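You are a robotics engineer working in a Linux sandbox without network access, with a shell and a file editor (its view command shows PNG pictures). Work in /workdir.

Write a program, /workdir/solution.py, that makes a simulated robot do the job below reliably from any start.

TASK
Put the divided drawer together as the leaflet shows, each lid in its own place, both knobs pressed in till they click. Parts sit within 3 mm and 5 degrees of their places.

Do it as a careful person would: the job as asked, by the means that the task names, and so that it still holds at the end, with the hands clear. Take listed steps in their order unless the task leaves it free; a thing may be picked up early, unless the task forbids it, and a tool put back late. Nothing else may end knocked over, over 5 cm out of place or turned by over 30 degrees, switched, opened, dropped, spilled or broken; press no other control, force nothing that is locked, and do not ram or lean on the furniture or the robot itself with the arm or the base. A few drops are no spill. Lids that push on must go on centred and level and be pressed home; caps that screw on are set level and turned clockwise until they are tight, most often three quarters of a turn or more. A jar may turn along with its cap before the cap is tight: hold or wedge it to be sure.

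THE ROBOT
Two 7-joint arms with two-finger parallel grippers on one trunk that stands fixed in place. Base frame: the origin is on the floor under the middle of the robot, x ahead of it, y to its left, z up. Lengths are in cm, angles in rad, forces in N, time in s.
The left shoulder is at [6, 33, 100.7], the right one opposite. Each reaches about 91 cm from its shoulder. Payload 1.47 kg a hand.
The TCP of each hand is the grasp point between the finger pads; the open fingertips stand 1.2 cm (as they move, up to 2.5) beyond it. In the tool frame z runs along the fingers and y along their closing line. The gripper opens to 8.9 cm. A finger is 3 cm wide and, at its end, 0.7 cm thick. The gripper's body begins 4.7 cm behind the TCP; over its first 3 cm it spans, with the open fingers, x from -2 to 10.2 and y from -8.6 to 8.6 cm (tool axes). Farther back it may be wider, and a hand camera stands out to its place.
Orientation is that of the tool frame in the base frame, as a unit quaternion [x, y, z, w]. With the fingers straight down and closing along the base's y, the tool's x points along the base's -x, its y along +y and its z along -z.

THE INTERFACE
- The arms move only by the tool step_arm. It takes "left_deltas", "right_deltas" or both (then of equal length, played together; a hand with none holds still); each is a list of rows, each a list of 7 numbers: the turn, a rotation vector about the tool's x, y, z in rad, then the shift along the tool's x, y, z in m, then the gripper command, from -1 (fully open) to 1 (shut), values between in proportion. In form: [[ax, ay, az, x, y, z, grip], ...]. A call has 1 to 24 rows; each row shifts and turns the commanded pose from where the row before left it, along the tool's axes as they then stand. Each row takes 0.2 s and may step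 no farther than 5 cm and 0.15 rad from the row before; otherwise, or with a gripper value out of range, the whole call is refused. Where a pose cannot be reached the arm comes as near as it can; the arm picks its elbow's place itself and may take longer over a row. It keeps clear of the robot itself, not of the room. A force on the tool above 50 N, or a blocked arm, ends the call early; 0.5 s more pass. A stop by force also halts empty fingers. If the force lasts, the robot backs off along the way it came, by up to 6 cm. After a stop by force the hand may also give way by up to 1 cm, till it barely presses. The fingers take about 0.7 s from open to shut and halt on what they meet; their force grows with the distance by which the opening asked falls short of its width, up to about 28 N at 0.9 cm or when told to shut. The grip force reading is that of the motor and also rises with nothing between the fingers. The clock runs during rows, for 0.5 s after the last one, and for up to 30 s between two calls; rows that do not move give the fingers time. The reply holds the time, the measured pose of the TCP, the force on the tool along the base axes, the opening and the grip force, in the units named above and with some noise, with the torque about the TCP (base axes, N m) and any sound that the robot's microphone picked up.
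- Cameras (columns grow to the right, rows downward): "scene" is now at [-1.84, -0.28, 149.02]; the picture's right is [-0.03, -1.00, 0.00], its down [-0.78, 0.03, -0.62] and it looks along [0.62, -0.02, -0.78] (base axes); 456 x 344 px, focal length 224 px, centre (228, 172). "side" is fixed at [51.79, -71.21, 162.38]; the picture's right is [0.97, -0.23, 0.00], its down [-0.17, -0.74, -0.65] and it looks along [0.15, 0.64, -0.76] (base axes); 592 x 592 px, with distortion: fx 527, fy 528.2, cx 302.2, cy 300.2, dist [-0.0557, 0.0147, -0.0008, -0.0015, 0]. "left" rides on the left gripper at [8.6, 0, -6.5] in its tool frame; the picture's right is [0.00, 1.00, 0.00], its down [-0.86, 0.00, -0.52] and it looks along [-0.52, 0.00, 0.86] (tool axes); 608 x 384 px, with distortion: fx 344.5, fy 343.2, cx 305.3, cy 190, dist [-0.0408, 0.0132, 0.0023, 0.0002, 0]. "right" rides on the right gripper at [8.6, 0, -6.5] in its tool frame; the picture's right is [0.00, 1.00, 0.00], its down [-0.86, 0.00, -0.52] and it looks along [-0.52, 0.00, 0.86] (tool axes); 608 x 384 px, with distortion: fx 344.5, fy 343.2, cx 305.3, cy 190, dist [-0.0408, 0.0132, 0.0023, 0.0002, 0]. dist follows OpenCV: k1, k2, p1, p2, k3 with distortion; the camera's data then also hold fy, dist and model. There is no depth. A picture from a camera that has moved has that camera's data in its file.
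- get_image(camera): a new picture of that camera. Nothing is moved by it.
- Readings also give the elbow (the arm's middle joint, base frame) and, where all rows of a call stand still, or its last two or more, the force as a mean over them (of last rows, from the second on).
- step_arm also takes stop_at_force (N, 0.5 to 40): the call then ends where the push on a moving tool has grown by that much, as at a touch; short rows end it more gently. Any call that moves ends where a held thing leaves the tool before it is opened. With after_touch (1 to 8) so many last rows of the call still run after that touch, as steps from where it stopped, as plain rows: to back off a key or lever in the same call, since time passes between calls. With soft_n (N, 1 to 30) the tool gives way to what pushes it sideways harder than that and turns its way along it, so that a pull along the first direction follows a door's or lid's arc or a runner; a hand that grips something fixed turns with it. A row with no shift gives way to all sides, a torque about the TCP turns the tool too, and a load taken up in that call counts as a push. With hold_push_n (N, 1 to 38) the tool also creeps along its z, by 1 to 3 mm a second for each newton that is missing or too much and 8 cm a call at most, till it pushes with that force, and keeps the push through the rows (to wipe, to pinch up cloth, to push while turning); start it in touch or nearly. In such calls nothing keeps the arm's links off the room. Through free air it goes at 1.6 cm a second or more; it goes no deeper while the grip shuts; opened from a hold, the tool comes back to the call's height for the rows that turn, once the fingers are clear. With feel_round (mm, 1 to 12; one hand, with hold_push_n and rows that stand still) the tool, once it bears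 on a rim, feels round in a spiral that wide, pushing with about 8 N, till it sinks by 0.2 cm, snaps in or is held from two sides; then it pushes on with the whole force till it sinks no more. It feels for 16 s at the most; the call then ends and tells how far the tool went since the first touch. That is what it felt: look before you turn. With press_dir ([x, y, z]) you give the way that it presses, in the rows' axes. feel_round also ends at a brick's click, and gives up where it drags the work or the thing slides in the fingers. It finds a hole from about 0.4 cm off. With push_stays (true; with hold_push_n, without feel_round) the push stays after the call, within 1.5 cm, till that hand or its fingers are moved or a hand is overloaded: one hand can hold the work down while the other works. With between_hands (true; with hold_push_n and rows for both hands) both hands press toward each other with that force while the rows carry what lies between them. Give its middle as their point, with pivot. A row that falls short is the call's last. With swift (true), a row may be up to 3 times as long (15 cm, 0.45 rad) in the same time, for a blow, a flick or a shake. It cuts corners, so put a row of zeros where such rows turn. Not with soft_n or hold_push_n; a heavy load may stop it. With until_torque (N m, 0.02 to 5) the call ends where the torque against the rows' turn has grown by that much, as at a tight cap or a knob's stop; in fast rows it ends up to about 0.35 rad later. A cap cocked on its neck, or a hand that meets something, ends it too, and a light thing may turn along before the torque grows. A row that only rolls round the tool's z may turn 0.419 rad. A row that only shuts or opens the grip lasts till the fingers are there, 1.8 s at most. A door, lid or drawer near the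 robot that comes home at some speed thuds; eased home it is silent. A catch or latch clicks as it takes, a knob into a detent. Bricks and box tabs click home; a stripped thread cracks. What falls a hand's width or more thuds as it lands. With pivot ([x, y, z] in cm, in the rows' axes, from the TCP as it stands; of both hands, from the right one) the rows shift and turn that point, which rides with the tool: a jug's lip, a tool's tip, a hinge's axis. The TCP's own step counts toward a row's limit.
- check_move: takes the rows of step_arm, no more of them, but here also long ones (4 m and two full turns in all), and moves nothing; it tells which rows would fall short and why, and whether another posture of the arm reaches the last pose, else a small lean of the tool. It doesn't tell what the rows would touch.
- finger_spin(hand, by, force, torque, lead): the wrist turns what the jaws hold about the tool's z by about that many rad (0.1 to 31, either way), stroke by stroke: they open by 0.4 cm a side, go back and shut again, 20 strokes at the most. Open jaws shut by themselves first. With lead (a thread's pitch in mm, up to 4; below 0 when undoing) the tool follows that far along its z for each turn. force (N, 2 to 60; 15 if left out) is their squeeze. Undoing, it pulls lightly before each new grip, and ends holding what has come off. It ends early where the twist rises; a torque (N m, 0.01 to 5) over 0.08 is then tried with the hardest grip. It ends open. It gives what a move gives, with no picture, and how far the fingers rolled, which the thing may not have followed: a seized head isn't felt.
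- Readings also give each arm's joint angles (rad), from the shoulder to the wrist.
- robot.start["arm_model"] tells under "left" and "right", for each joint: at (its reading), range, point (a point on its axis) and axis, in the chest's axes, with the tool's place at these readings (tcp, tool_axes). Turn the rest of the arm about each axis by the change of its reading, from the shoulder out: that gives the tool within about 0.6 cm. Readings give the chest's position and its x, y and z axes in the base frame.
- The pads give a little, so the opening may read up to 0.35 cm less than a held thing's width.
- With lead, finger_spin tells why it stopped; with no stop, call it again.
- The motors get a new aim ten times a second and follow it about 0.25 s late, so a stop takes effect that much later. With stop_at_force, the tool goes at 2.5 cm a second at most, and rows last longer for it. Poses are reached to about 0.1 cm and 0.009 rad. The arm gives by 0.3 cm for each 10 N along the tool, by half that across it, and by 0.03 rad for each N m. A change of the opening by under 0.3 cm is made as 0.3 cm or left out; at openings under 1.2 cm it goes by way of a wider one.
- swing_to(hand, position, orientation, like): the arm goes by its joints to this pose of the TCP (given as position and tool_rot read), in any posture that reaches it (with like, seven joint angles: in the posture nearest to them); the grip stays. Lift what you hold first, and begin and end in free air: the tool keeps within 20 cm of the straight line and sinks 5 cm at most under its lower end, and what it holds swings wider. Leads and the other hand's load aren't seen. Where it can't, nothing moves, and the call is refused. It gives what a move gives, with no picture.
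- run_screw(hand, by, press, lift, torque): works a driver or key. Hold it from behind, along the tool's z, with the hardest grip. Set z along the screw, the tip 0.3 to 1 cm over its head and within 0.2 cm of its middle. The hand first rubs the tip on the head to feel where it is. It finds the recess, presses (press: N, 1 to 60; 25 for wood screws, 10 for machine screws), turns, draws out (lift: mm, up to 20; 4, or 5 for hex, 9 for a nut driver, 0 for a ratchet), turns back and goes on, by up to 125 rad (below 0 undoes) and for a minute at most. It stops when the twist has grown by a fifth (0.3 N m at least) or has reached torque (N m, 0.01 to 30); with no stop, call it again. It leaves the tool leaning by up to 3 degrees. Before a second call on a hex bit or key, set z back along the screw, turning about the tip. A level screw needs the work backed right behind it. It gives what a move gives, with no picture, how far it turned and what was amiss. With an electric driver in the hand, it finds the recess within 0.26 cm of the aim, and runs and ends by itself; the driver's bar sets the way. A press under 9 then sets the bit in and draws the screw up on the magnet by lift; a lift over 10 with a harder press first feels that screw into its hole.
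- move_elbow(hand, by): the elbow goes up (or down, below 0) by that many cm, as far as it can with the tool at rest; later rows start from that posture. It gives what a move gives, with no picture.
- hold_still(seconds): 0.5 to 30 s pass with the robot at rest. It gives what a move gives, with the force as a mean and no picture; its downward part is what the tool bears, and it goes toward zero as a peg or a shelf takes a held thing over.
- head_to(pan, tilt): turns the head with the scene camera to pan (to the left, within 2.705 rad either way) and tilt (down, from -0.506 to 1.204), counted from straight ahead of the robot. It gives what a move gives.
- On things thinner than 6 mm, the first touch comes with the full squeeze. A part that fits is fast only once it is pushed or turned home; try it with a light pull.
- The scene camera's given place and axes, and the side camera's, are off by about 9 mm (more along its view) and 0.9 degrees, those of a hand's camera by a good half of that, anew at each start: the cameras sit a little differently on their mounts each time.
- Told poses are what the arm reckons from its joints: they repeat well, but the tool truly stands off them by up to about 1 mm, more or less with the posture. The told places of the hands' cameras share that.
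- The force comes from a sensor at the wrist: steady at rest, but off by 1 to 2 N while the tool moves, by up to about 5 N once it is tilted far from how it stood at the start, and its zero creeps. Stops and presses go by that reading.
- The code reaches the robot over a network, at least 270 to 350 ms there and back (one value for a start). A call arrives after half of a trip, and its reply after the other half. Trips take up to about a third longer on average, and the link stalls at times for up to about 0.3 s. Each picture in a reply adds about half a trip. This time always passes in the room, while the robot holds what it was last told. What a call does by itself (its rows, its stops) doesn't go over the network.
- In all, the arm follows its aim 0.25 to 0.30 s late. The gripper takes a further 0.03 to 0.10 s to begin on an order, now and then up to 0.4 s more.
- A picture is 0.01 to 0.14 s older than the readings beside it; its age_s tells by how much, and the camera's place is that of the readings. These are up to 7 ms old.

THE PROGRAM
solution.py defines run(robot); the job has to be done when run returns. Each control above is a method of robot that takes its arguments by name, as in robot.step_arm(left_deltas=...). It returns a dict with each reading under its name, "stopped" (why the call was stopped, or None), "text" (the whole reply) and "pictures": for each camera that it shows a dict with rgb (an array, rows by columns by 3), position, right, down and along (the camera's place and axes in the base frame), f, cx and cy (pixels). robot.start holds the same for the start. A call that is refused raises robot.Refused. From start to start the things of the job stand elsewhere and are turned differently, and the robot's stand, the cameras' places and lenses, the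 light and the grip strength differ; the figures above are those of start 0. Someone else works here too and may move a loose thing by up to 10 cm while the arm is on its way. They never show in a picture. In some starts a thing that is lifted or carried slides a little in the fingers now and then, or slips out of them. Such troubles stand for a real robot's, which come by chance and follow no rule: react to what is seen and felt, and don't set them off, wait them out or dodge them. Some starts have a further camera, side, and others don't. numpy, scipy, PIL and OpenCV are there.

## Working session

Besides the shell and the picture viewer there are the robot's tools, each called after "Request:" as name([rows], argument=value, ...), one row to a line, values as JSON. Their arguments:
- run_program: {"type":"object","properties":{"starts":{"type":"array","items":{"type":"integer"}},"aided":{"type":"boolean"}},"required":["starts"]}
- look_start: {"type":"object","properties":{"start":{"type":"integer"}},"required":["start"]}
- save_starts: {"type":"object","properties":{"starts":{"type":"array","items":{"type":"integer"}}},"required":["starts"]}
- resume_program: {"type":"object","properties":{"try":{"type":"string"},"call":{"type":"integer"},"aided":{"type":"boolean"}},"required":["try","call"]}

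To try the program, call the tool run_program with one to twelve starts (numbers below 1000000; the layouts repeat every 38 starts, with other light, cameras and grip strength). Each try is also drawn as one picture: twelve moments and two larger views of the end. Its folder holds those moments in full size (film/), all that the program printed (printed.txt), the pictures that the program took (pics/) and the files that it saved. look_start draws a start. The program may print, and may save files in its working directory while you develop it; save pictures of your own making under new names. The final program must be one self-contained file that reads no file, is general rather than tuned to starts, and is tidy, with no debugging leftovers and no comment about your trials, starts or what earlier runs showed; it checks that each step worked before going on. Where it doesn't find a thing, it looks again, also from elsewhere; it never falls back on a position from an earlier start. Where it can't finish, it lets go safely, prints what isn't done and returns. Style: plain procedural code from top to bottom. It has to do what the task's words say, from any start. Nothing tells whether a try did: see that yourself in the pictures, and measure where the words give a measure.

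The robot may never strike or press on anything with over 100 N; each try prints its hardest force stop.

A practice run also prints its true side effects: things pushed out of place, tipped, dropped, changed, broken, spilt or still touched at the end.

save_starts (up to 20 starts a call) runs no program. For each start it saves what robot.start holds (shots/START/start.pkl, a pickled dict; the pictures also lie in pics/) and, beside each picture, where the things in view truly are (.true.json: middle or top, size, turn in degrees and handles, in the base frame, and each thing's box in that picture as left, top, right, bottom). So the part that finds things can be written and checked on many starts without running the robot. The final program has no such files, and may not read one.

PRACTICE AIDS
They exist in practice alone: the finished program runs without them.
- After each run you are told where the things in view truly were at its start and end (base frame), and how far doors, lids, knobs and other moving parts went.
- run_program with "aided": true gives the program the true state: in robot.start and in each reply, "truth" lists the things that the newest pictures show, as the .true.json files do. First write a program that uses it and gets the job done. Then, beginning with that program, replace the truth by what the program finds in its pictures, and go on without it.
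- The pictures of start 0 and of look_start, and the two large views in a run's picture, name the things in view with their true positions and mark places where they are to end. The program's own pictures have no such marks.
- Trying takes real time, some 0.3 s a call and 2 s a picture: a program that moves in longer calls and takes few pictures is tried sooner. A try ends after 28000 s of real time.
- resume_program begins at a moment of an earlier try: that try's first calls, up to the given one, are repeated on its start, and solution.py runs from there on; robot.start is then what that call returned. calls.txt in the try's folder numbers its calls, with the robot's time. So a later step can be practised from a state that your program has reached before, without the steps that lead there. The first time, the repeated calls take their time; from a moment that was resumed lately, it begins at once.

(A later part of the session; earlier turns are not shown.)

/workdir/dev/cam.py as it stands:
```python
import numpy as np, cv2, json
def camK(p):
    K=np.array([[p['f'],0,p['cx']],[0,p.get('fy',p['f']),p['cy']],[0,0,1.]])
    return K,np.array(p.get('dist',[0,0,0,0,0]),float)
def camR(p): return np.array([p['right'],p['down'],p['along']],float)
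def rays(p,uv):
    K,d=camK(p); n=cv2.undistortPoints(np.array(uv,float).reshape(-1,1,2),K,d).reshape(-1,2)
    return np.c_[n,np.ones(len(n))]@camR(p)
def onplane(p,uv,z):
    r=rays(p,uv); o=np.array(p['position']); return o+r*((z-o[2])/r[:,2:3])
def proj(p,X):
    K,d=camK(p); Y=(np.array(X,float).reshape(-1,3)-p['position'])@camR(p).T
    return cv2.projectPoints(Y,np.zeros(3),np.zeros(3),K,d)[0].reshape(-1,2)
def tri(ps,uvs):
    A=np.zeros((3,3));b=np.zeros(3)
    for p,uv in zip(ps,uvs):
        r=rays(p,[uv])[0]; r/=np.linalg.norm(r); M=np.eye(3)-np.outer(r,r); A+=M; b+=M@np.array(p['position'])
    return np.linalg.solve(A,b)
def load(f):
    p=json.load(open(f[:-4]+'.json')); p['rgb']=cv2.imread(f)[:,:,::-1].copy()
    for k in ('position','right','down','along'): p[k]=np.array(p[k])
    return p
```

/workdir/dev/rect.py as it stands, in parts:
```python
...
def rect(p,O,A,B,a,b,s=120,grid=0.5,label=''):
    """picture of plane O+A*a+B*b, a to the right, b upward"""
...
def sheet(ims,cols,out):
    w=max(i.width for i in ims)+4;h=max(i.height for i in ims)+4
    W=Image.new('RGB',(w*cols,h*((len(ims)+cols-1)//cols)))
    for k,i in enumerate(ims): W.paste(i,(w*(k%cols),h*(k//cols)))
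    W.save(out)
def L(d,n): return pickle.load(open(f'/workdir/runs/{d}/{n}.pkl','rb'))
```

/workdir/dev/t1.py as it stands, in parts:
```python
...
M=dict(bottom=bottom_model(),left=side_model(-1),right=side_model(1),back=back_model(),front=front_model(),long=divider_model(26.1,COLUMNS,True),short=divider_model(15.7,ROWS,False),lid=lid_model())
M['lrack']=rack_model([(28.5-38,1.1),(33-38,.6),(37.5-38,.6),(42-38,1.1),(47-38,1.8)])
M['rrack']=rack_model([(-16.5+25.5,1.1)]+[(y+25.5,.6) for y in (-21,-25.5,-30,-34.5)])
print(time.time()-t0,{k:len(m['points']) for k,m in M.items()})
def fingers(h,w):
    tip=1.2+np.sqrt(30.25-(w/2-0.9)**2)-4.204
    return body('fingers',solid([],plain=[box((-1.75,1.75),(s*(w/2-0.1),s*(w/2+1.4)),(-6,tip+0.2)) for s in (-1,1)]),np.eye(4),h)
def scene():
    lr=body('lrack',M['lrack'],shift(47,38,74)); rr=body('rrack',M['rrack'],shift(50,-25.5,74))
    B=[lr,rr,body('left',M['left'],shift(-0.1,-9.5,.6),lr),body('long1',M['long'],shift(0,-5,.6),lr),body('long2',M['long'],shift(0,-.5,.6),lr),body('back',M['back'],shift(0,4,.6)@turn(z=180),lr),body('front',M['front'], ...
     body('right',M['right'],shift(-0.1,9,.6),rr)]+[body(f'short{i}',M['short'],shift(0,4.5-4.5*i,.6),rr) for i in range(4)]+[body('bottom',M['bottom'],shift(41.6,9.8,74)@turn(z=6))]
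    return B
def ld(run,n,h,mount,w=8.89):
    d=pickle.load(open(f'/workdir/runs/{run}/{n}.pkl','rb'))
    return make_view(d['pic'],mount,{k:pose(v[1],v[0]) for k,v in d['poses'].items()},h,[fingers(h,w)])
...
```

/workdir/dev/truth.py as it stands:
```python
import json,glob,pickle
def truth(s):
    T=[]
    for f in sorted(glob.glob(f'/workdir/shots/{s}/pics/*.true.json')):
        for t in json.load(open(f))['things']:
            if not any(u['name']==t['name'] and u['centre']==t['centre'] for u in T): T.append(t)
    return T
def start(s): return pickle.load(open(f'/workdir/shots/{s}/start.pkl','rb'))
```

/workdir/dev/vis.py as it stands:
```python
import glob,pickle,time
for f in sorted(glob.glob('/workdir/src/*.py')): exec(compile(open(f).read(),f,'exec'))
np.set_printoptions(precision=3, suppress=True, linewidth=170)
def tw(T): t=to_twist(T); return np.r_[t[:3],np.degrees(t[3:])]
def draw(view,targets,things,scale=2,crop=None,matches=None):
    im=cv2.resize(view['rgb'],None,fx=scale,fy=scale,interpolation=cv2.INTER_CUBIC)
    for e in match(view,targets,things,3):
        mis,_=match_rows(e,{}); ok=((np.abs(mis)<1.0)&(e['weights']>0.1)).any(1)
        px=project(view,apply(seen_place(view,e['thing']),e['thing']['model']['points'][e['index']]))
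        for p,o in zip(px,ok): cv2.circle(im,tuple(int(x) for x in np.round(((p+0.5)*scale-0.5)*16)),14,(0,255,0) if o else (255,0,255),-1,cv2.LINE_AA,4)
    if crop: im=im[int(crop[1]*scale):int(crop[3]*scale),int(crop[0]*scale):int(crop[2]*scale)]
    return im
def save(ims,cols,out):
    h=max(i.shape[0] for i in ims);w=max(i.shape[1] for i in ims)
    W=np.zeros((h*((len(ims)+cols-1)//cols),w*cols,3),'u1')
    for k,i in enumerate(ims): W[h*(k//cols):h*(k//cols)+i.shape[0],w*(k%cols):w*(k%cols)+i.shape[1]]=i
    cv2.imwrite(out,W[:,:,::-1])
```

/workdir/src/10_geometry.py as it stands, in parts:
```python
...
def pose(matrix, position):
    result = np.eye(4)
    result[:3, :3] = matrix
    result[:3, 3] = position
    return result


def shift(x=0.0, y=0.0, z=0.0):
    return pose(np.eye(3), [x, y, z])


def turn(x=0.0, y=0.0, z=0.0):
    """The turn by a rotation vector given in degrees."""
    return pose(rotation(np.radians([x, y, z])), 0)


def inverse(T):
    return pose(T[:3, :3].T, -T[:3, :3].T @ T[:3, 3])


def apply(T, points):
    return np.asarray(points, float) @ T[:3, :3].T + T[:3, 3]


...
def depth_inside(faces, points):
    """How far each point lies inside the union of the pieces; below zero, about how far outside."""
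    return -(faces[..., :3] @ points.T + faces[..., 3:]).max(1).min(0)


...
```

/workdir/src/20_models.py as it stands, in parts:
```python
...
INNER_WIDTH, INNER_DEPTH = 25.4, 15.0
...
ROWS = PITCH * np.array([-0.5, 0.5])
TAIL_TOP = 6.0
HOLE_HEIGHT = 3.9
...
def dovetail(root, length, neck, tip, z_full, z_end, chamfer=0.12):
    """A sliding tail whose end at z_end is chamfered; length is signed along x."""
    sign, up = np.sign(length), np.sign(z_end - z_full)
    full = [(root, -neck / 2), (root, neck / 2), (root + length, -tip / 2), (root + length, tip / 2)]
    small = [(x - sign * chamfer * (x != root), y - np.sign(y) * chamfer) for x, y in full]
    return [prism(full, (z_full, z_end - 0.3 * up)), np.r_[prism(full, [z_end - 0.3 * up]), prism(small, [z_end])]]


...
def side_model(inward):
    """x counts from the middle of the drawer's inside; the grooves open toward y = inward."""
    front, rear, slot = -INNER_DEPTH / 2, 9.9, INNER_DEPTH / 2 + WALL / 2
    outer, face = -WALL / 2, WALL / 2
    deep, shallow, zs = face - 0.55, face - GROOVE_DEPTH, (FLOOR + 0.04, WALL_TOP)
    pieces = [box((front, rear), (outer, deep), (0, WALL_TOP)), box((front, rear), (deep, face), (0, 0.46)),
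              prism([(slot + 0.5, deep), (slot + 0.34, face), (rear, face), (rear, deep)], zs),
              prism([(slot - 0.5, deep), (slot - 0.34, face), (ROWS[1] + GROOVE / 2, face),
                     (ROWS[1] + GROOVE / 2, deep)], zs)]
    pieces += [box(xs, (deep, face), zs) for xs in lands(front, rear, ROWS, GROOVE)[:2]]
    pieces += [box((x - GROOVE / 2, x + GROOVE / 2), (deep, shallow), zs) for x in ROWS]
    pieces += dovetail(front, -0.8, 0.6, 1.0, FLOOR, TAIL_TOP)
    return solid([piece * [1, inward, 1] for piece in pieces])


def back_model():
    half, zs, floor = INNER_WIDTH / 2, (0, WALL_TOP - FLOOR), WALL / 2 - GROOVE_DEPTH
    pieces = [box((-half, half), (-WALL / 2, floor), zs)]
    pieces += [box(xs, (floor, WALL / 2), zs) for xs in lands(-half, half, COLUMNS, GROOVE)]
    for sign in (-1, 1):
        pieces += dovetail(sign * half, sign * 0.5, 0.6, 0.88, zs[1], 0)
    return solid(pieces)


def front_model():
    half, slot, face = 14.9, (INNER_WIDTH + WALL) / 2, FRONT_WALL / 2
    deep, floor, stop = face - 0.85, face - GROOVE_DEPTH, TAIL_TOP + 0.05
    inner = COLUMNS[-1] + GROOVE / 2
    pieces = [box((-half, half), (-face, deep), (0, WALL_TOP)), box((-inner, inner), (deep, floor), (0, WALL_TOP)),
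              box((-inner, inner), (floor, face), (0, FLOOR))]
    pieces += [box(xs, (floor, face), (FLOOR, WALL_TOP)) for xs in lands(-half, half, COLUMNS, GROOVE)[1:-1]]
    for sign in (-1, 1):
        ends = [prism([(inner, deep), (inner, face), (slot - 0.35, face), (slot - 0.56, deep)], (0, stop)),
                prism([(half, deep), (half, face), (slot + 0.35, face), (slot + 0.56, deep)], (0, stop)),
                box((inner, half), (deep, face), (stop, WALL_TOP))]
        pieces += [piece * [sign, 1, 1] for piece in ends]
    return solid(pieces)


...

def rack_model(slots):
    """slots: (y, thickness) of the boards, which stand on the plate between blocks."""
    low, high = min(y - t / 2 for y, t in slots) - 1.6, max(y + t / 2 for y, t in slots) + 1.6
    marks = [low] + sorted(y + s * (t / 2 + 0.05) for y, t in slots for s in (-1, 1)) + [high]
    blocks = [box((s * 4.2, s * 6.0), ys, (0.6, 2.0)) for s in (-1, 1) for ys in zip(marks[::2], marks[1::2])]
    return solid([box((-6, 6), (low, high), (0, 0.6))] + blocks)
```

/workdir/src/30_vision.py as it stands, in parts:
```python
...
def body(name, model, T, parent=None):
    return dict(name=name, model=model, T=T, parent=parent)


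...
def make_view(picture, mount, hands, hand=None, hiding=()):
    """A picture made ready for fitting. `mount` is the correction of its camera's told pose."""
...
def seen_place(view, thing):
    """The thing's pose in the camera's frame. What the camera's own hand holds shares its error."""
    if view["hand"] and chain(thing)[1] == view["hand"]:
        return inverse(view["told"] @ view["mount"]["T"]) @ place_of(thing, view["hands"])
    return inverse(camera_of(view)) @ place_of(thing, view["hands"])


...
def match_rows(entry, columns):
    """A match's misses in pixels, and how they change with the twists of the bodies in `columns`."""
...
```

View /workdir/v/a.png

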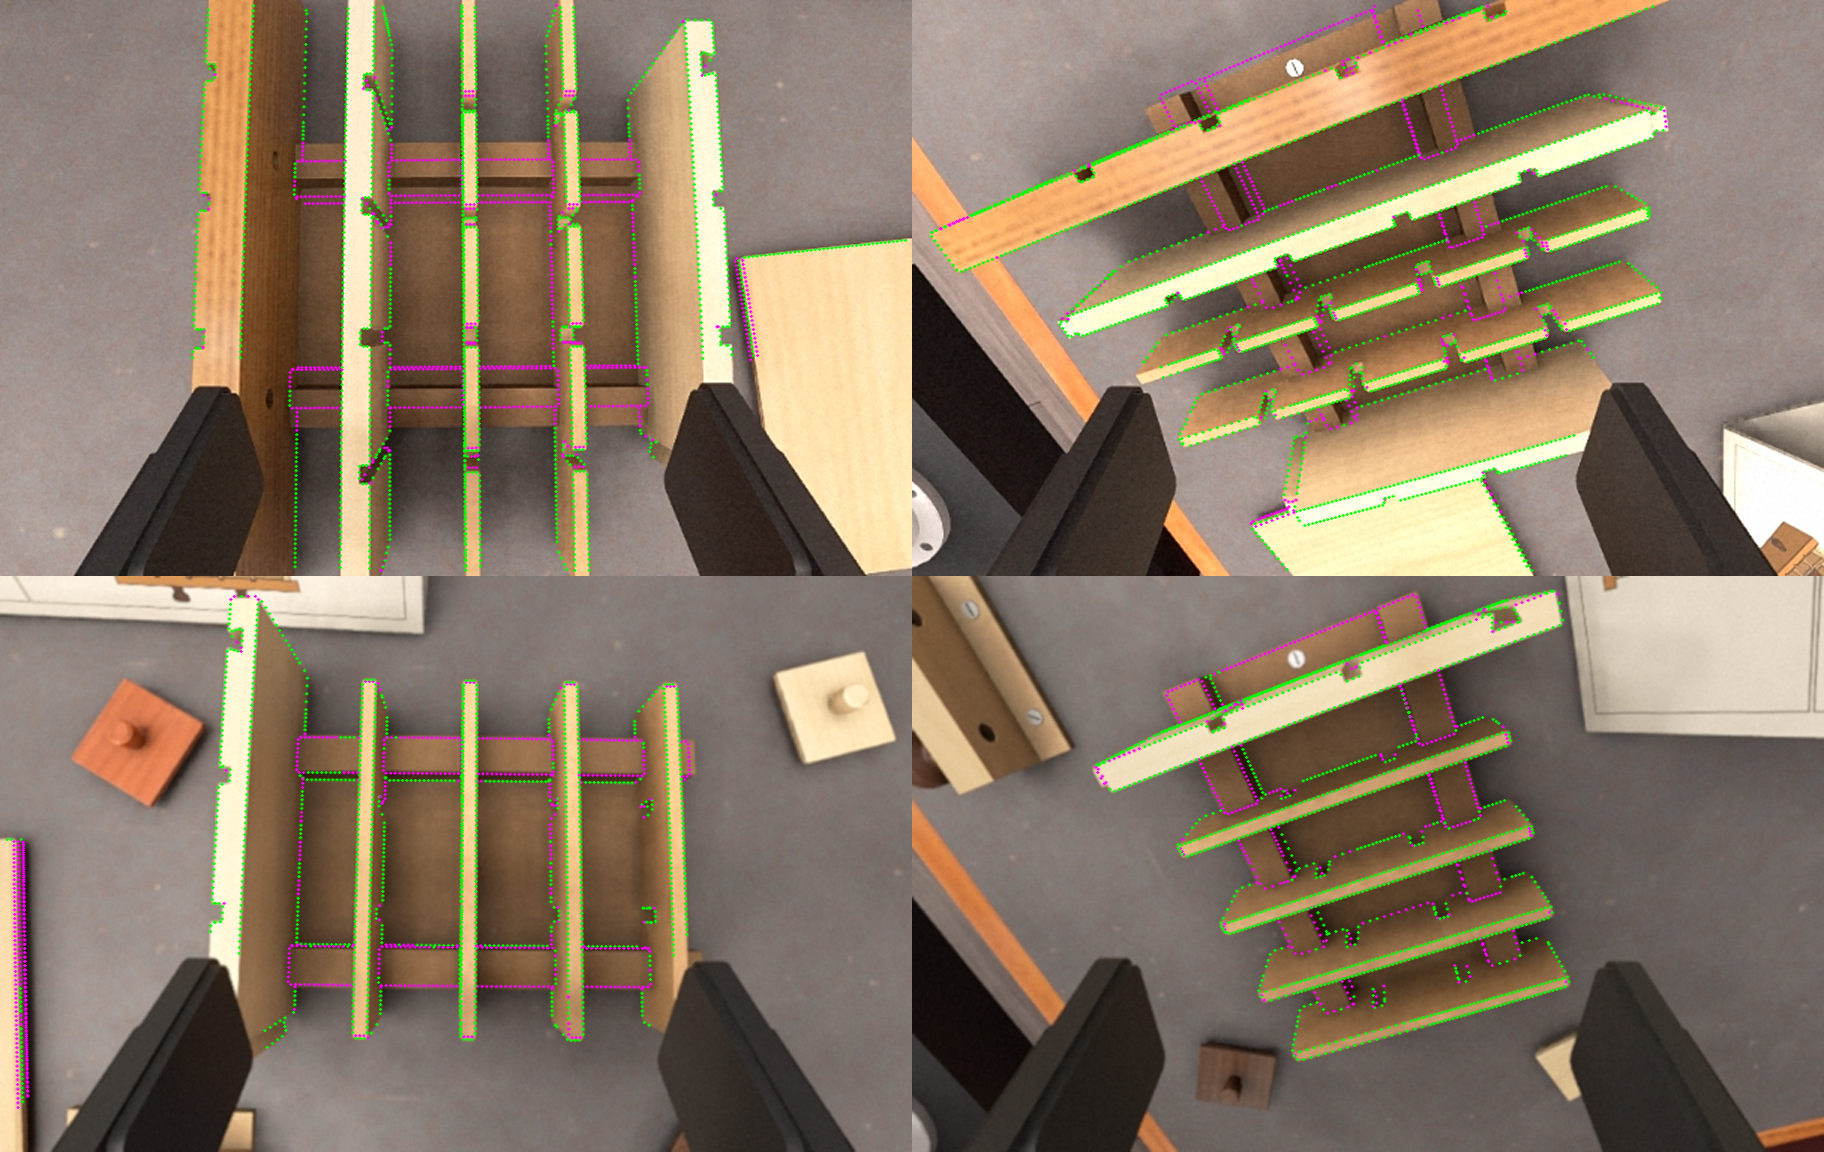

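```bash
cd /workdir; sed -i 's/^def rack_model(slots):/def rack_model(slots, half):/; s/box((s \* 4.2, s \* 6.0), ys, (0.6, 2.0))/box((s * (half - 1.6), s * half), ys, (0.6, 2.2))/; s/solid(\[box((-6, 6), (low, high), (0, 0.6))\]/solid([box((-half, half), (low, high), (0, 0.6))]/' src/20_models.py
sed -i "s/(47-38,1.8)\])/(47-38,1.8)],6.8)/; s/-30,-34.5)\])/-30,-34.5)],5.8)/" dev/t1.py
cat > dev/t2.py <<'E'
import sys,json
src=open('/workdir/dev/t1.py').read().split("if __name__")[0]; exec(src)
sys.path.insert(0,'/workdir/dev'); import cam
def face_basis(m):
    planes=[];out=[]
    for p,t in zip(m['points'],m['tangents']):
        d=m['faces'][...,:3]@p+m['faces'][...,3]; got=[]
        for k in np.flatnonzero(d.max(1)<1e-4):
            for f in m['faces'][k][np.abs(d[k])<1e-4]:
                w=np.cross(f[:3],t)
                for s in (1,-1):
                    q=p+s*0.03*w
                    dd=depth_inside(m['faces'],np.array([q+0.003*f[:3],q-0.003*f[:3]]))
                    if dd[0]<0<dd[1] and not any(np.abs(f-g).max()<1e-3 for g in got): got.append(f)
        if len(got)!=2 or abs(got[0][:3]@got[1][:3])>0.98: out.append(None); continue
        ids=[]
        for f in got:
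            k=[i for i,g in enumerate(planes) if np.abs(f-g).max()<1e-3]
            if not k: planes.append(f); k=[len(planes)-1]
            ids.append(k[0])
        out.append((ids,np.linalg.inv(np.array([got[0][:3],got[1][:3],t]))[:,:2]))
    return np.array(planes),out
B=scene(); mounts={h:body('mount',None,np.eye(4)) for h in ('left','right')}
V=[ld('007_start20',f'cal_{h}{i}',h,mounts[h]) for h in mounts for i in range(7)]
for h in mounts: fit([v for v in V if v['hand']==h],[b for b in B if b['parent']],B,[(mounts[h],[.6]*6)],reaches=(10,6,4))
V+=[ld('007_start20',n,h,mounts[h]) for n,h in [('tailtop','right'),('holder1','right'),('holder2','right'),('bot1','left'),('bot2','left'),('drag0','left')]]
for n,h in [('035','right'),('038','right'),('040','right'),('043','right'),('045','right'),('048','right'),('010','right'),('017','right'),('052','left'),('054','left'),('057','left'),('062','left')]:
    V.append(make_view(cam.load(f'/workdir/runs/004_start20/pics/{n}_{h}.png'),mounts[h],{},h,[fingers(h,8.89)]))
B[-1]['T']=B[-1]['T']
free=[(m,[.6]*6) for m in mounts.values()]+[(b,[.1,.1,.1,.1,.1,.2]) if not b['parent'] else (b,[.1,.03,.01,.4,0,.1]) for b in B]+[(v['error'],[.03,.03,.03,.04,.04,.04]) for v in V]
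mt=fit(V,B,B,free,reaches=(6,4,3))
for h in mounts: print(h,tw(mounts[h]['T']))
pickle.dump({h:mounts[h]['T'] for h in mounts},open('/workdir/dev/mount20.pkl','wb'))
# held parts seen by the other hand
held={'side':('left','left',shift(-0.8,0,6.1),['in_tail','in_rear','end_tail','end_rear','under_tail','under_rear','held'],1.09),'back':('left','back',turn(z=180)@shift(0,0,5.1),['in','end','held'],1.09),'front':('left','front',shift(0,0,6.1),['in','out','under','held'],1.79),'long':('left','long',shift(0,0,3.93),['in','end','held'],.59),'short':('right','short',shift(0,0,4.1),['in','end','held'],.59)}
ims=[]
for n,(h,m,T,tags,w) in held.items():
    if n=='side': T=shift(0.8,0,6.1)
    o='left' if h=='right' else 'right'
    b=body(m,M[m],inverse(T@turn(x=180)),h)
    W=[ld('006_start20',n+'_'+t,h if t=='held' else o,mounts[h if t=='held' else o]) for t in tags]
    for v in W: v['hiding']=[fingers(h,w),fingers(o,8.89 if o=='right' else 3.6)]
    fr=[(b,[.1,.02,.1,.2,1,.2])]+[(v['error'],[.08,.08,.08,.15,.15,.15]) for v in W]
    mt+=fit(W,[b],[b],fr,reaches=(12,8,5,4)); free+=fr
    print(n,tw(b['T']),b['support'],[tw(v['error']['T'])[:3] for v in W])
    ims+=[draw(v,[b],[b],1) for v in W]
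save(ims[:12],3,'/workdir/v/a.png')
cols={id(m):k for k,(m,_) in enumerate(free)}; n0=6*len(free)
FB={};n=n0
for k,m in M.items():
    if k=='lid': continue
    pl,out=face_basis(m); FB[id(m)]=(k,pl,out,n); n+=len(pl)
stiff=np.r_[np.concatenate([np.maximum(np.r_[s[:3],np.radians(s[3:])],1e-5)**-2. for _,s in free]),np.full(n-n0,0.1**-2)]
E=[]
for e in mt:
    mis,rows=match_rows(e,cols); k,pl,out,o=FB[id(e['thing']['model'])]
    T=seen_place(e['view'],e['thing']); P=apply(T,e['thing']['model']['points'][e['index']]); N=e['normals']
    pull=(np.c_[N,-(N*P[:,:2]).sum(1)/P[:,2]]*344/P[:,2:])@T[:3,:3]
    R=np.zeros((len(P),n)); R[:,:n0]=rows
    for i,ix in enumerate(e['index']):
        if out[ix]: R[i,o+np.array(out[ix][0])]=pull[i]@out[ix][1]
    E.append((mis,R.astype('f4'),e))
x=np.zeros(n)
for width in (3,2.5,2,1.5,1.2,1,.8,.7,.7):
    A=np.diag(stiff); g=np.zeros(n)
    for mis,R,e in E:
        lk=e['weights']*np.exp(-.5*((mis-(R@x)[:,None])/width)**2); w=lk/(lk.sum(1,keepdims=True)+.15)*e['trust'][:,None]*4
        A+=R.T@(R*w.sum(1)[:,None].astype('f4')); g+=R.T@(w*mis).sum(1)
    x=np.linalg.solve(A,g)
for k,pl,out,o in FB.values():
    s=[]
    for i,f in sorted(enumerate(pl),key=lambda a:(np.argmax(np.abs(a[1][:3])),-a[1][3]/a[1][np.argmax(np.abs(a[1][:3]))])):
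        sd=A[o+i,o+i]**-.5; ax=np.argmax(np.abs(f[:3]))
        if sd<0.012: s.append(f"{'+' if f[ax]>0 else '-'}{'xyz'[ax]}{'' if abs(f[ax])>.999 else '*'}@{-f[3]/f[ax]:.2f}:{x[o+i]*np.sign(f[ax]):+.3f}")
    print(k,' '.join(s))
E
python3 dev/t2.py
```

```text
0.23910188674926758 {'bottom': 1366, 'left': 1240, 'right': 1240, 'back': 1296, 'front': 1464, 'long': 764, 'short': 474, 'lid': 192, 'lrack': 1612, 'rrack': 1562}
left [-0.167  0.251  0.118 -0.243  0.242  0.407]
right [-0.064  0.37   0.478  0.32   0.259 -0.395]
side [  -0.701    0.011    5.995 -179.876   -0.051   -0.257] 0.7702702702702703 [array([ 0.074,  0.055, -0.112]), array([ 0.008,  0.073, -0.332]), array([ 0.115, -0.001, -0.122]), array([ 0.073,  0.079, -0.129]), array([ 0.099, -0.3  , -0.172]), array([ 0.142, -0.01 , -0.038]), array([0., 0., 0.])]
back [ -0.061   0.006   4.983  -0.157 179.776   0.098] 0.8277634961439588 [array([ 0.038,  0.06 , -0.217]), array([0.078, 0.035, 0.027]), array([0., 0., 0.])]
front [ -0.048   0.003   6.036 179.998   0.088   0.55 ] 0.8913934426229508 [array([ 0.101,  0.035, -0.255]), array([-0.002,  0.04 ,  0.003]), array([ 0.094,  0.086, -0.186]), array([0., 0., 0.])]
long [   0.005   -0.018    3.811 -179.804   -0.124   -0.249] 0.8354430379746836 [array([ 0.145, -0.055, -0.215]), array([ 0.068, -0.049, -0.112]), array([0., 0., 0.])]
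short [ -0.169  -0.005   4.249 179.712  -0.215   0.106] 0.8391608391608392 [array([0.131, 0.018, 0.045]), array([0.009, 0.094, 0.048]), array([0., 0., 0.])]
bottom -x@-8.05:-0.034 +x@8.05:-0.018 -y@-13.15:-0.008 -y@-12.65:+0.109 +y@13.15:-0.001 -z*@-8.17:+0.103 -z@-0.00:-0.026 +z@1.00:-0.084 +z*@9.67:-0.117 +z*@9.67:+0.013
left -x*@-10.58:-0.093 -x@-8.30:-0.064 -x@-7.50:+0.028 +x@-2.95:+0.053 -x@-2.25:+0.011 +x@2.25:+0.060 -x@2.95:+0.016 +x*@7.55:+0.029 -x*@8.55:+0.036 +x@9.90:-0.068 +y*@-1.57:-0.014 -y@-0.55:+0.005 -y@-0.15:+0.000 -y@-0.00:+0.011 +y@0.55:+0.006 -y*@1.57:+0.022 -z@0.00:-0.022 +z@0.46:-0.019 -z@1.00:-0.010 -z@1.04:-0.020 +z@6.00:+0.054 +z@7.00:-0.047
right -x*@-10.58:-0.053 -x@-8.30:-0.032 -x@-7.50:+0.061 +x@-2.95:+0.058 -x@-2.25:+0.015 +x@2.25:+0.038 -x@2.95:+0.003 +x*@7.55:-0.013 -x*@8.55:-0.009 +x@9.90:-0.106 +y*@-1.57:-0.002 -y@-0.55:+0.003 -y*@-0.37:+0.001 -y*@-0.14:+0.038 +y@0.00:+0.005 +y@0.15:+0.017 +y*@0.37:-0.004 +y@0.55:+0.009 -y*@1.57:+0.017 -z@-0.00:-0.020 +z@0.46:+0.015 -z@1.00:-0.016 -z@1.04:-0.023 +z@6.00:+0.048 +z@7.00:-0.064
back -x@-13.20:-0.023 -x@-12.70:+0.060 +x@-8.15:+0.028 -x@-7.45:-0.013 +x@-2.95:+0.015 -x@-2.25:+0.002 +x@2.25:+0.021 -x@2.95:-0.006 +x@7.45:+0.022 -x@8.15:-0.012 +x@12.70:-0.028 +x*@13.08:-0.055 +x@13.20:+0.006 +y*@-3.26:+0.012 +y*@-3.26:+0.041 -y@-0.55:+0.008 +y@0.15:-0.000 +y@0.55:-0.002 -y*@3.26:-0.011 -y*@3.26:-0.025 -z@-0.00:+0.056 +z@6.00:-0.010
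front -x@-14.90:+0.027 +x*@-13.82:+0.025 -x*@-12.68:+0.008 +x@-8.15:+0.010 -x@-7.45:-0.021 +x@-2.95:-0.004 -x@-2.25:-0.011 +x@2.25:-0.009 -x@2.95:+0.009 +x@7.45:-0.010 -x@8.15:-0.004 +x@14.90:-0.026 -y@-0.90:+0.024 +y@0.05:-0.038 +y@0.50:-0.004 +y@0.90:-0.004 -z@-0.00:+0.023 +z@1.00:+0.016 +z@7.00:+0.008
long -x@-13.05:+0.011 +x@-8.15:+0.003 -x@-7.45:-0.007 -x*@-6.10:-0.026 +x@-2.95:-0.028 -x@-2.25:-0.001 -x*@-0.90:-0.036 +x*@0.90:+0.032 +x@2.25:-0.023 -x@2.95:-0.004 +x*@6.10:+0.004 +x@7.45:-0.001 -x@8.15:+0.012 +x@13.05:-0.037 -y@-0.30:+0.006 +y@0.30:-0.009 -z*@-12.90:-0.031 +z*@-4.30:+0.023 -z@-0.00:+0.015 +z@1.95:-0.030 +z@4.00:-0.033 +z*@11.30:+0.035 +z*@11.30:+0.017 +z*@16.90:+0.001 +z*@16.90:-0.001
short -x@-7.85:+0.082 +x@-2.95:+0.023 -x@-2.25:+0.012 +x@2.25:-0.009 -x@2.95:-0.013 -x*@3.10:-0.037 +x@7.85:-0.051 -y@-0.30:-0.031 +y@0.30:-0.023 -z*@-7.70:+0.075 -z@-0.00:+0.058 -z@2.05:+0.021 +z@4.00:-0.049 +z*@11.70:+0.019 +z*@11.70:+0.033
lrack -x@-6.80:-0.082 +x@-5.20:+0.101 -x@5.20:-0.090 +x@6.80:+0.095 -y@-11.65:+0.008 +y@-10.10:+0.112 -y@-8.90:-0.011 +y@-5.35:+0.026 +y@-0.85:+0.014 +y@3.40:+0.085 +y@8.05:+0.022 +y@11.50:-0.232 -z@-0.00:+0.086 +z@0.60:-0.152 +z@2.20:-0.126
rrack -x@-5.80:-0.234 +x@-4.20:-0.055 -x@4.20:+0.111 +x@5.80:+0.287 -y@-10.90:-0.205 +y@-9.35:+0.051 +y@-4.85:+0.024 +y@-0.35:-0.033 -y@0.35:-0.026 +y@4.15:-0.045 +y@8.40:+0.266 -y@9.60:-0.031 +y@11.15:+0.041 -z@-0.00:+0.058 +z@0.60:-0.195 +z@2.20:-0.184
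```

```bash
cd /workdir; for s in 0 1 2 3 20 21; do for c in left right scene; do python3 -c "
import json; d=json.load(open('shots/$s/pics/000_$c.json')); print($s,'$c',{k:v for k,v in d.items() if k in ('f','fy','cx','cy','dist')})"; done; done
python3 - <<'E'
import sys; sys.path.insert(0,'dev')
from truth import *
exec(open('/workdir/dev/vis.py').read())
for s in range(6):
    d=start(s)
    for h in ('left','right'):
        p=d['pictures'][h]; T=pose(Rotation.from_quat(d[h+'_tool_rot']).as_matrix(),d[h+'_position'])
        C=pose(np.array([p['right'],p['down'],p['along']]).T,p['position']); X=inverse(T)@C
        print(s,h,X[:3,3],X[:3,2],X[:3,0])
E
```

```text
0 left {'f': 344.5, 'cx': 305.3, 'cy': 190.0, 'fy': 343.2, 'dist': [-0.0408, 0.0132, 0.0023, 0.0002, 0]}
0 right {'f': 344.5, 'cx': 305.3, 'cy': 190.0, 'fy': 343.2, 'dist': [-0.0408, 0.0132, 0.0023, 0.0002, 0]}
0 scene {'f': 224.5, 'cx': 228.0, 'cy': 172.0}
1 left {'f': 344.5, 'cx': 305.3, 'cy': 190.0, 'fy': 343.2, 'dist': [-0.0408, 0.0132, 0.0023, 0.0002, 0]}
1 right {'f': 344.5, 'cx': 305.3, 'cy': 190.0, 'fy': 343.2, 'dist': [-0.0408, 0.0132, 0.0023, 0.0002, 0]}
1 scene {'f': 190.9, 'cx': 228.0, 'cy': 172.0}
2 left {'f': 344.5, 'cx': 305.3, 'cy': 190.0, 'fy': 343.2, 'dist': [-0.0408, 0.0132, 0.0023, 0.0002, 0]}
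2 right {'f': 344.5, 'cx': 305.3, 'cy': 190.0, 'fy': 343.2, 'dist': [-0.0408, 0.0132, 0.0023, 0.0002, 0]}
2 scene {'f': 185.4, 'cx': 228.0, 'cy': 172.0}
3 left {'f': 344.5, 'cx': 305.3, 'cy': 190.0, 'fy': 343.2, 'dist': [-0.0408, 0.0132, 0.0023, 0.0002, 0]}
3 right {'f': 344.5, 'cx': 305.3, 'cy': 190.0, 'fy': 343.2, 'dist': [-0.0408, 0.0132, 0.0023, 0.0002, 0]}
3 scene {'f': 179.5, 'cx': 228.0, 'cy': 172.0}
20 left {'f': 344.5, 'cx': 305.3, 'cy': 190.0, 'fy': 343.2, 'dist': [-0.0408, 0.0132, 0.0023, 0.0002, 0]}
20 right {'f': 344.5, 'cx': 305.3, 'cy': 190.0, 'fy': 343.2, 'dist': [-0.0408, 0.0132, 0.0023, 0.0002, 0]}
20 scene {'f': 178.2, 'cx': 228.0, 'cy': 172.0}
21 left {'f': 344.5, 'cx': 305.3, 'cy': 190.0, 'fy': 343.2, 'dist': [-0.0408, 0.0132, 0.0023, 0.0002, 0]}
21 right {'f': 344.5, 'cx': 305.3, 'cy': 190.0, 'fy': 343.2, 'dist': [-0.0408, 0.0132, 0.0023, 0.0002, 0]}
21 scene {'f': 189.0, 'cx': 228.0, 'cy': 172.0}
0 left [ 8.647 -0.023 -6.457] [-0.516  0.001  0.857] [-0.     1.    -0.001]
0 right [ 8.64   0.003 -6.63 ] [-0.517  0.001  0.856] [ 0.001  1.    -0.001]
1 left [ 8.59  0.04 -6.47] [-0.515  0.     0.857] [-0.001  1.    -0.001]
1 right [ 8.597 -0.06  -6.627] [-0.514  0.001  0.858] [-0.     1.    -0.002]
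2 left [ 8.66  0.   -6.48] [-0.517  0.001  0.856] [ 0.     1.    -0.001]
2 right [ 8.607  0.03  -6.617] [-0.517  0.001  0.856] [ 0.002  1.    -0.001]
3 left [ 8.697  0.    -6.487] [-0.517 -0.001  0.856] [-0.  1.  0.]
3 right [ 8.6   0.01 -6.6 ] [-0.517 -0.002  0.856] [-0.002  1.     0.   ]
4 left [ 8.627  0.047 -6.477] [-0.516 -0.002  0.857] [-0.001  1.     0.001]
4 right [ 8.61  -0.017 -6.64 ] [-0.516 -0.002  0.857] [-0.     1.     0.001]
5 left [ 8.611  0.041 -6.462] [-0.517  0.     0.856] [ 0.  1. -0.]
5 right [ 8.63  -0.014 -6.61 ] [-0.518  0.     0.855] [0.001 1.    0.   ]
```

```bash
cd /workdir; python3 - <<'E'
exec(open('/workdir/dev/vis.py').read())
for h in ('left','right'):
  for i in range(7):
    d=pickle.load(open(f'runs/007_start20/cal_{h}{i}.pkl','rb')); p=d['pic']
    T=pose(d['poses'][h][1],d['poses'][h][0]); C=pose(np.array([p['right'],p['down'],p['along']]).T,p['position']); X=inverse(T)@C
    Tc=pose(d['cmd'][h][1],d['cmd'][h][0])
    print(h,i,X[:3,3],X[:3,2],X[:3,0],(inverse(Tc)@C)[:3,3])
E
```

```text
left 0 [ 8.626 -0.    -6.386] [-0.517  0.003  0.856] [-0.     1.    -0.004] [ 8.636  0.07  -6.491]
left 1 [ 8.635  0.047 -6.466] [-0.519  0.002  0.855] [ 0.     1.    -0.003] [ 8.617  0.1   -6.449]
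left 2 [ 8.551  0.043 -6.441] [-0.517  0.001  0.856] [ 0.     1.    -0.001] [ 8.562 -0.012 -6.422]
left 3 [ 8.703 -0.007 -6.441] [-0.516 -0.     0.856] [0. 1. 0.] [ 8.713  0.057 -6.385]
left 4 [ 8.641  0.137 -6.478] [-0.518 -0.001  0.856] [-0.003  1.    -0.001] [ 8.602  0.09  -6.47 ]
left 5 [ 8.576 -0.011 -6.485] [-0.519 -0.002  0.855] [-0.001  1.     0.002] [ 8.574 -0.005 -6.536]
left 6 [ 8.676 -0.05  -6.432] [-0.516  0.001  0.857] [ 0.     1.    -0.001] [ 8.62  -0.036 -6.4  ]
right 0 [ 8.669 -0.005 -6.66 ] [-0.517  0.001  0.856] [-0.     1.    -0.002] [ 8.694 -0.02  -6.62 ]
right 1 [ 8.688 -0.068 -6.667] [-0.515  0.003  0.857] [ 0.002  1.    -0.002] [ 8.679 -0.04  -6.652]
right 2 [ 8.623 -0.009 -6.625] [-0.518 -0.001  0.856] [-0.002  1.    -0.   ] [ 8.657 -0.026 -6.653]
right 3 [ 8.606  0.052 -6.631] [-0.517  0.001  0.856] [ 0.002  1.    -0.001] [ 8.563  0.033 -6.703]
right 4 [ 8.605 -0.031 -6.649] [-0.518  0.002  0.856] [ 0.001  1.    -0.002] [ 8.606  0.04  -6.66 ]
right 5 [ 8.726 -0.002 -6.647] [-0.517 -0.003  0.856] [-0.002  1.     0.002] [ 8.76  -0.01  -6.593]
right 6 [ 8.666  0.03  -6.625] [-0.516 -0.002  0.857] [-0.001  1.     0.002] [ 8.726 -0.006 -6.595]
```

```bash
cd /workdir; python3 - <<'E'
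import re
s=open('src/20_models.py').read()
s=s.replace("TAIL_TOP = 6.0","TAIL_TOP = 6.1").replace("-INNER_DEPTH / 2, 9.9,","-INNER_DEPTH / 2, 9.8,").replace("dovetail(front, -0.8,","dovetail(front, -0.9,")
s=s.replace("half, zs, floor = INNER_WIDTH / 2, (0,","half, zs, floor = INNER_WIDTH / 2 - 0.03, (0,").replace("sign * 0.5, 0.6, 0.88","sign * 0.53, 0.6, 0.88").replace("face - 0.85,","face - 0.93,").replace("half, slot, face = 14.9,","half, slot, face = 14.88,")
s=s.replace("min(y - t / 2 for y, t in slots) - 1.6, max(y + t / 2 for y, t in slots) + 1.6","min(slots)[0] - 2.15, max(slots)[0] + 2.15").replace("half - 1.6), s * half), ys, (0.6, 2.2))","half - 1.8), s * half), ys, (0.4, 2.0))").replace("(low, high), (0, 0.6))","(low, high), (0, 0.4))")
open('src/20_models.py','w').write(s)
s=open('dev/t1.py').read().replace("],6.8)","],6.9)").replace("],5.8)","],6.05)").replace("shift(-0.1,","shift(0,")
open('dev/t1.py','w').write(s)
E
python3 dev/t2.py | grep -E "^(left \[|right \[|bottom|lrack|rrack)"
python3 - <<'E'
import sys; sys.path.insert(0,'/workdir/dev')
from rect import *
import cam
MT=pickle.load(open('/workdir/dev/mount20.pkl','rb'))
def fix(p,h):
    C=np.eye(4); C[:3,:3]=camR(p).T; C[:3,3]=p['position']; C=C@MT[h]
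    return dict(p,position=C[:3,3],right=C[:3,0],down=C[:3,1],along=C[:3,2],cx=p['cx']-.5,cy=p['cy']-.5)
h1=fix(L('007_start20','holder1')['pic'],'right'); h2=fix(L('007_start20','holder2')['pic'],'right'); b1=fix(L('006_start20','b1')['pic'],'right'); p45=fix(cam.load('/workdir/runs/004_start20/pics/045_right.png'),'right')
print('top corners',tri([h1,h2,p45],[(1010-608,225),(1521-1216,96),(577/1.5,(1468-1152)/1.5)]),tri([h1,h2,p45],[(795-608,225),(1520-1216,297),(307/1.5,(1468-1152)/1.5)]),tri([h1,h2,p45],[(800-608,251),(1560-1216,298),(307/1.5,(1521-1152)/1.5)]))
print('foot',tri([h2,p45,b1],[(1595-1216,91),(554/1.5,(1541-1152)/1.5),(347,263)]),tri([h2,p45,b1],[(1584-1216,256),(334/1.5,(1539-1152)/1.5),(355,97)]))
ims=[rect(h2,[33,-7.9,76.9],[1,0,0],[0,1,0],(-2.5,2.5),(-2.5,2.5),s=100,label='knob'),rect(p45,[33,-7.9,76.9],[1,0,0],[0,1,0],(-2.5,2.5),(-2.5,2.5),s=100,label='knob')]
d=L('006_start20','front_out'); ims.append(rect(fix(d['pic'],'right'),[48,-4,103.6],[1,0,0],[0,0,1],(-2.5,2.5),(-.4,4.6),s=100,label='front_out'))
d=L('006_start20','lid_side'); ims.append(rect(fix(d['pic'],'left'),[48,4,106],[-1,0,0],[0,0,1],(-3,3),(-2.,3),s=83,label='lid'))
d=L('006_start20','knob_held'); P,R=d['poses']['right']; ims.append(rect(fix(d['pic'],'right'),P+[0,0,-0.35],[1,0,0],[0,1,0],(-1.5,3.5),(-2.5,2.5),s=100,label='knob held'))
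d=L('006_start20','knob_end'); ims.append(rect(fix(d['pic'],'left'),[48,4,106],[-1,0,0],[0,0,1],(-2.5,2.5),(-2.5,2.5),s=100,label='knob end'))
sheet(ims,3,'/workdir/v/a.png')
E
```

```text
left [-0.171  0.262  0.13  -0.194  0.252  0.438]
right [-0.059  0.373  0.391  0.419  0.25  -0.401]
bottom -x@-8.05:-0.025 +x@8.05:-0.001 -y@-13.15:-0.023 -y@-12.65:+0.099 +y@13.15:-0.004 -z*@-8.17:+0.098 -z@-0.00:-0.026 +z@1.00:-0.082 +z*@9.67:-0.108 +z*@9.67:+0.013
lrack -x@-6.90:+0.007 +x@-5.10:-0.005 -x@5.10:+0.004 +x@6.90:-0.009 -y@-11.65:-0.015 +y@-10.10:+0.076 -y@-8.90:-0.035 +y@-5.35:+0.008 -y@-4.65:-0.057 +y@-0.85:+0.003 -y@-0.15:-0.027 +y@3.40:+0.067 +y@8.05:+0.004 -y@9.95:-0.042 +y@11.15:+0.079 +z@0.40:-0.054 +z@2.00:-0.026
rrack -x@-6.05:-0.023 +x@-4.25:-0.035 -x@4.25:+0.064 +x@6.05:+0.050 -y@-11.15:-0.033 +y@-9.35:+0.142 -y@-8.65:-0.234 +y@-4.85:-0.007 -y@-4.15:-0.030 -y@0.35:-0.050 +y@4.15:-0.053 -y@4.85:+0.063 +y@8.40:+0.247 -y@9.60:-0.034 +y@11.15:+0.045 -z@-0.00:+0.011 +z@0.40:-0.065 +z@2.00:-0.043
top corners [33.94016246 -5.95369101 78.52427437] [ 33.98229973 -15.00600197  78.55594159] [ 35.82929788 -15.11348749  78.53154712]
foot [37.5140276  -5.93766014 74.796778  ] [ 37.53481765 -15.05187258  74.77732469]
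```

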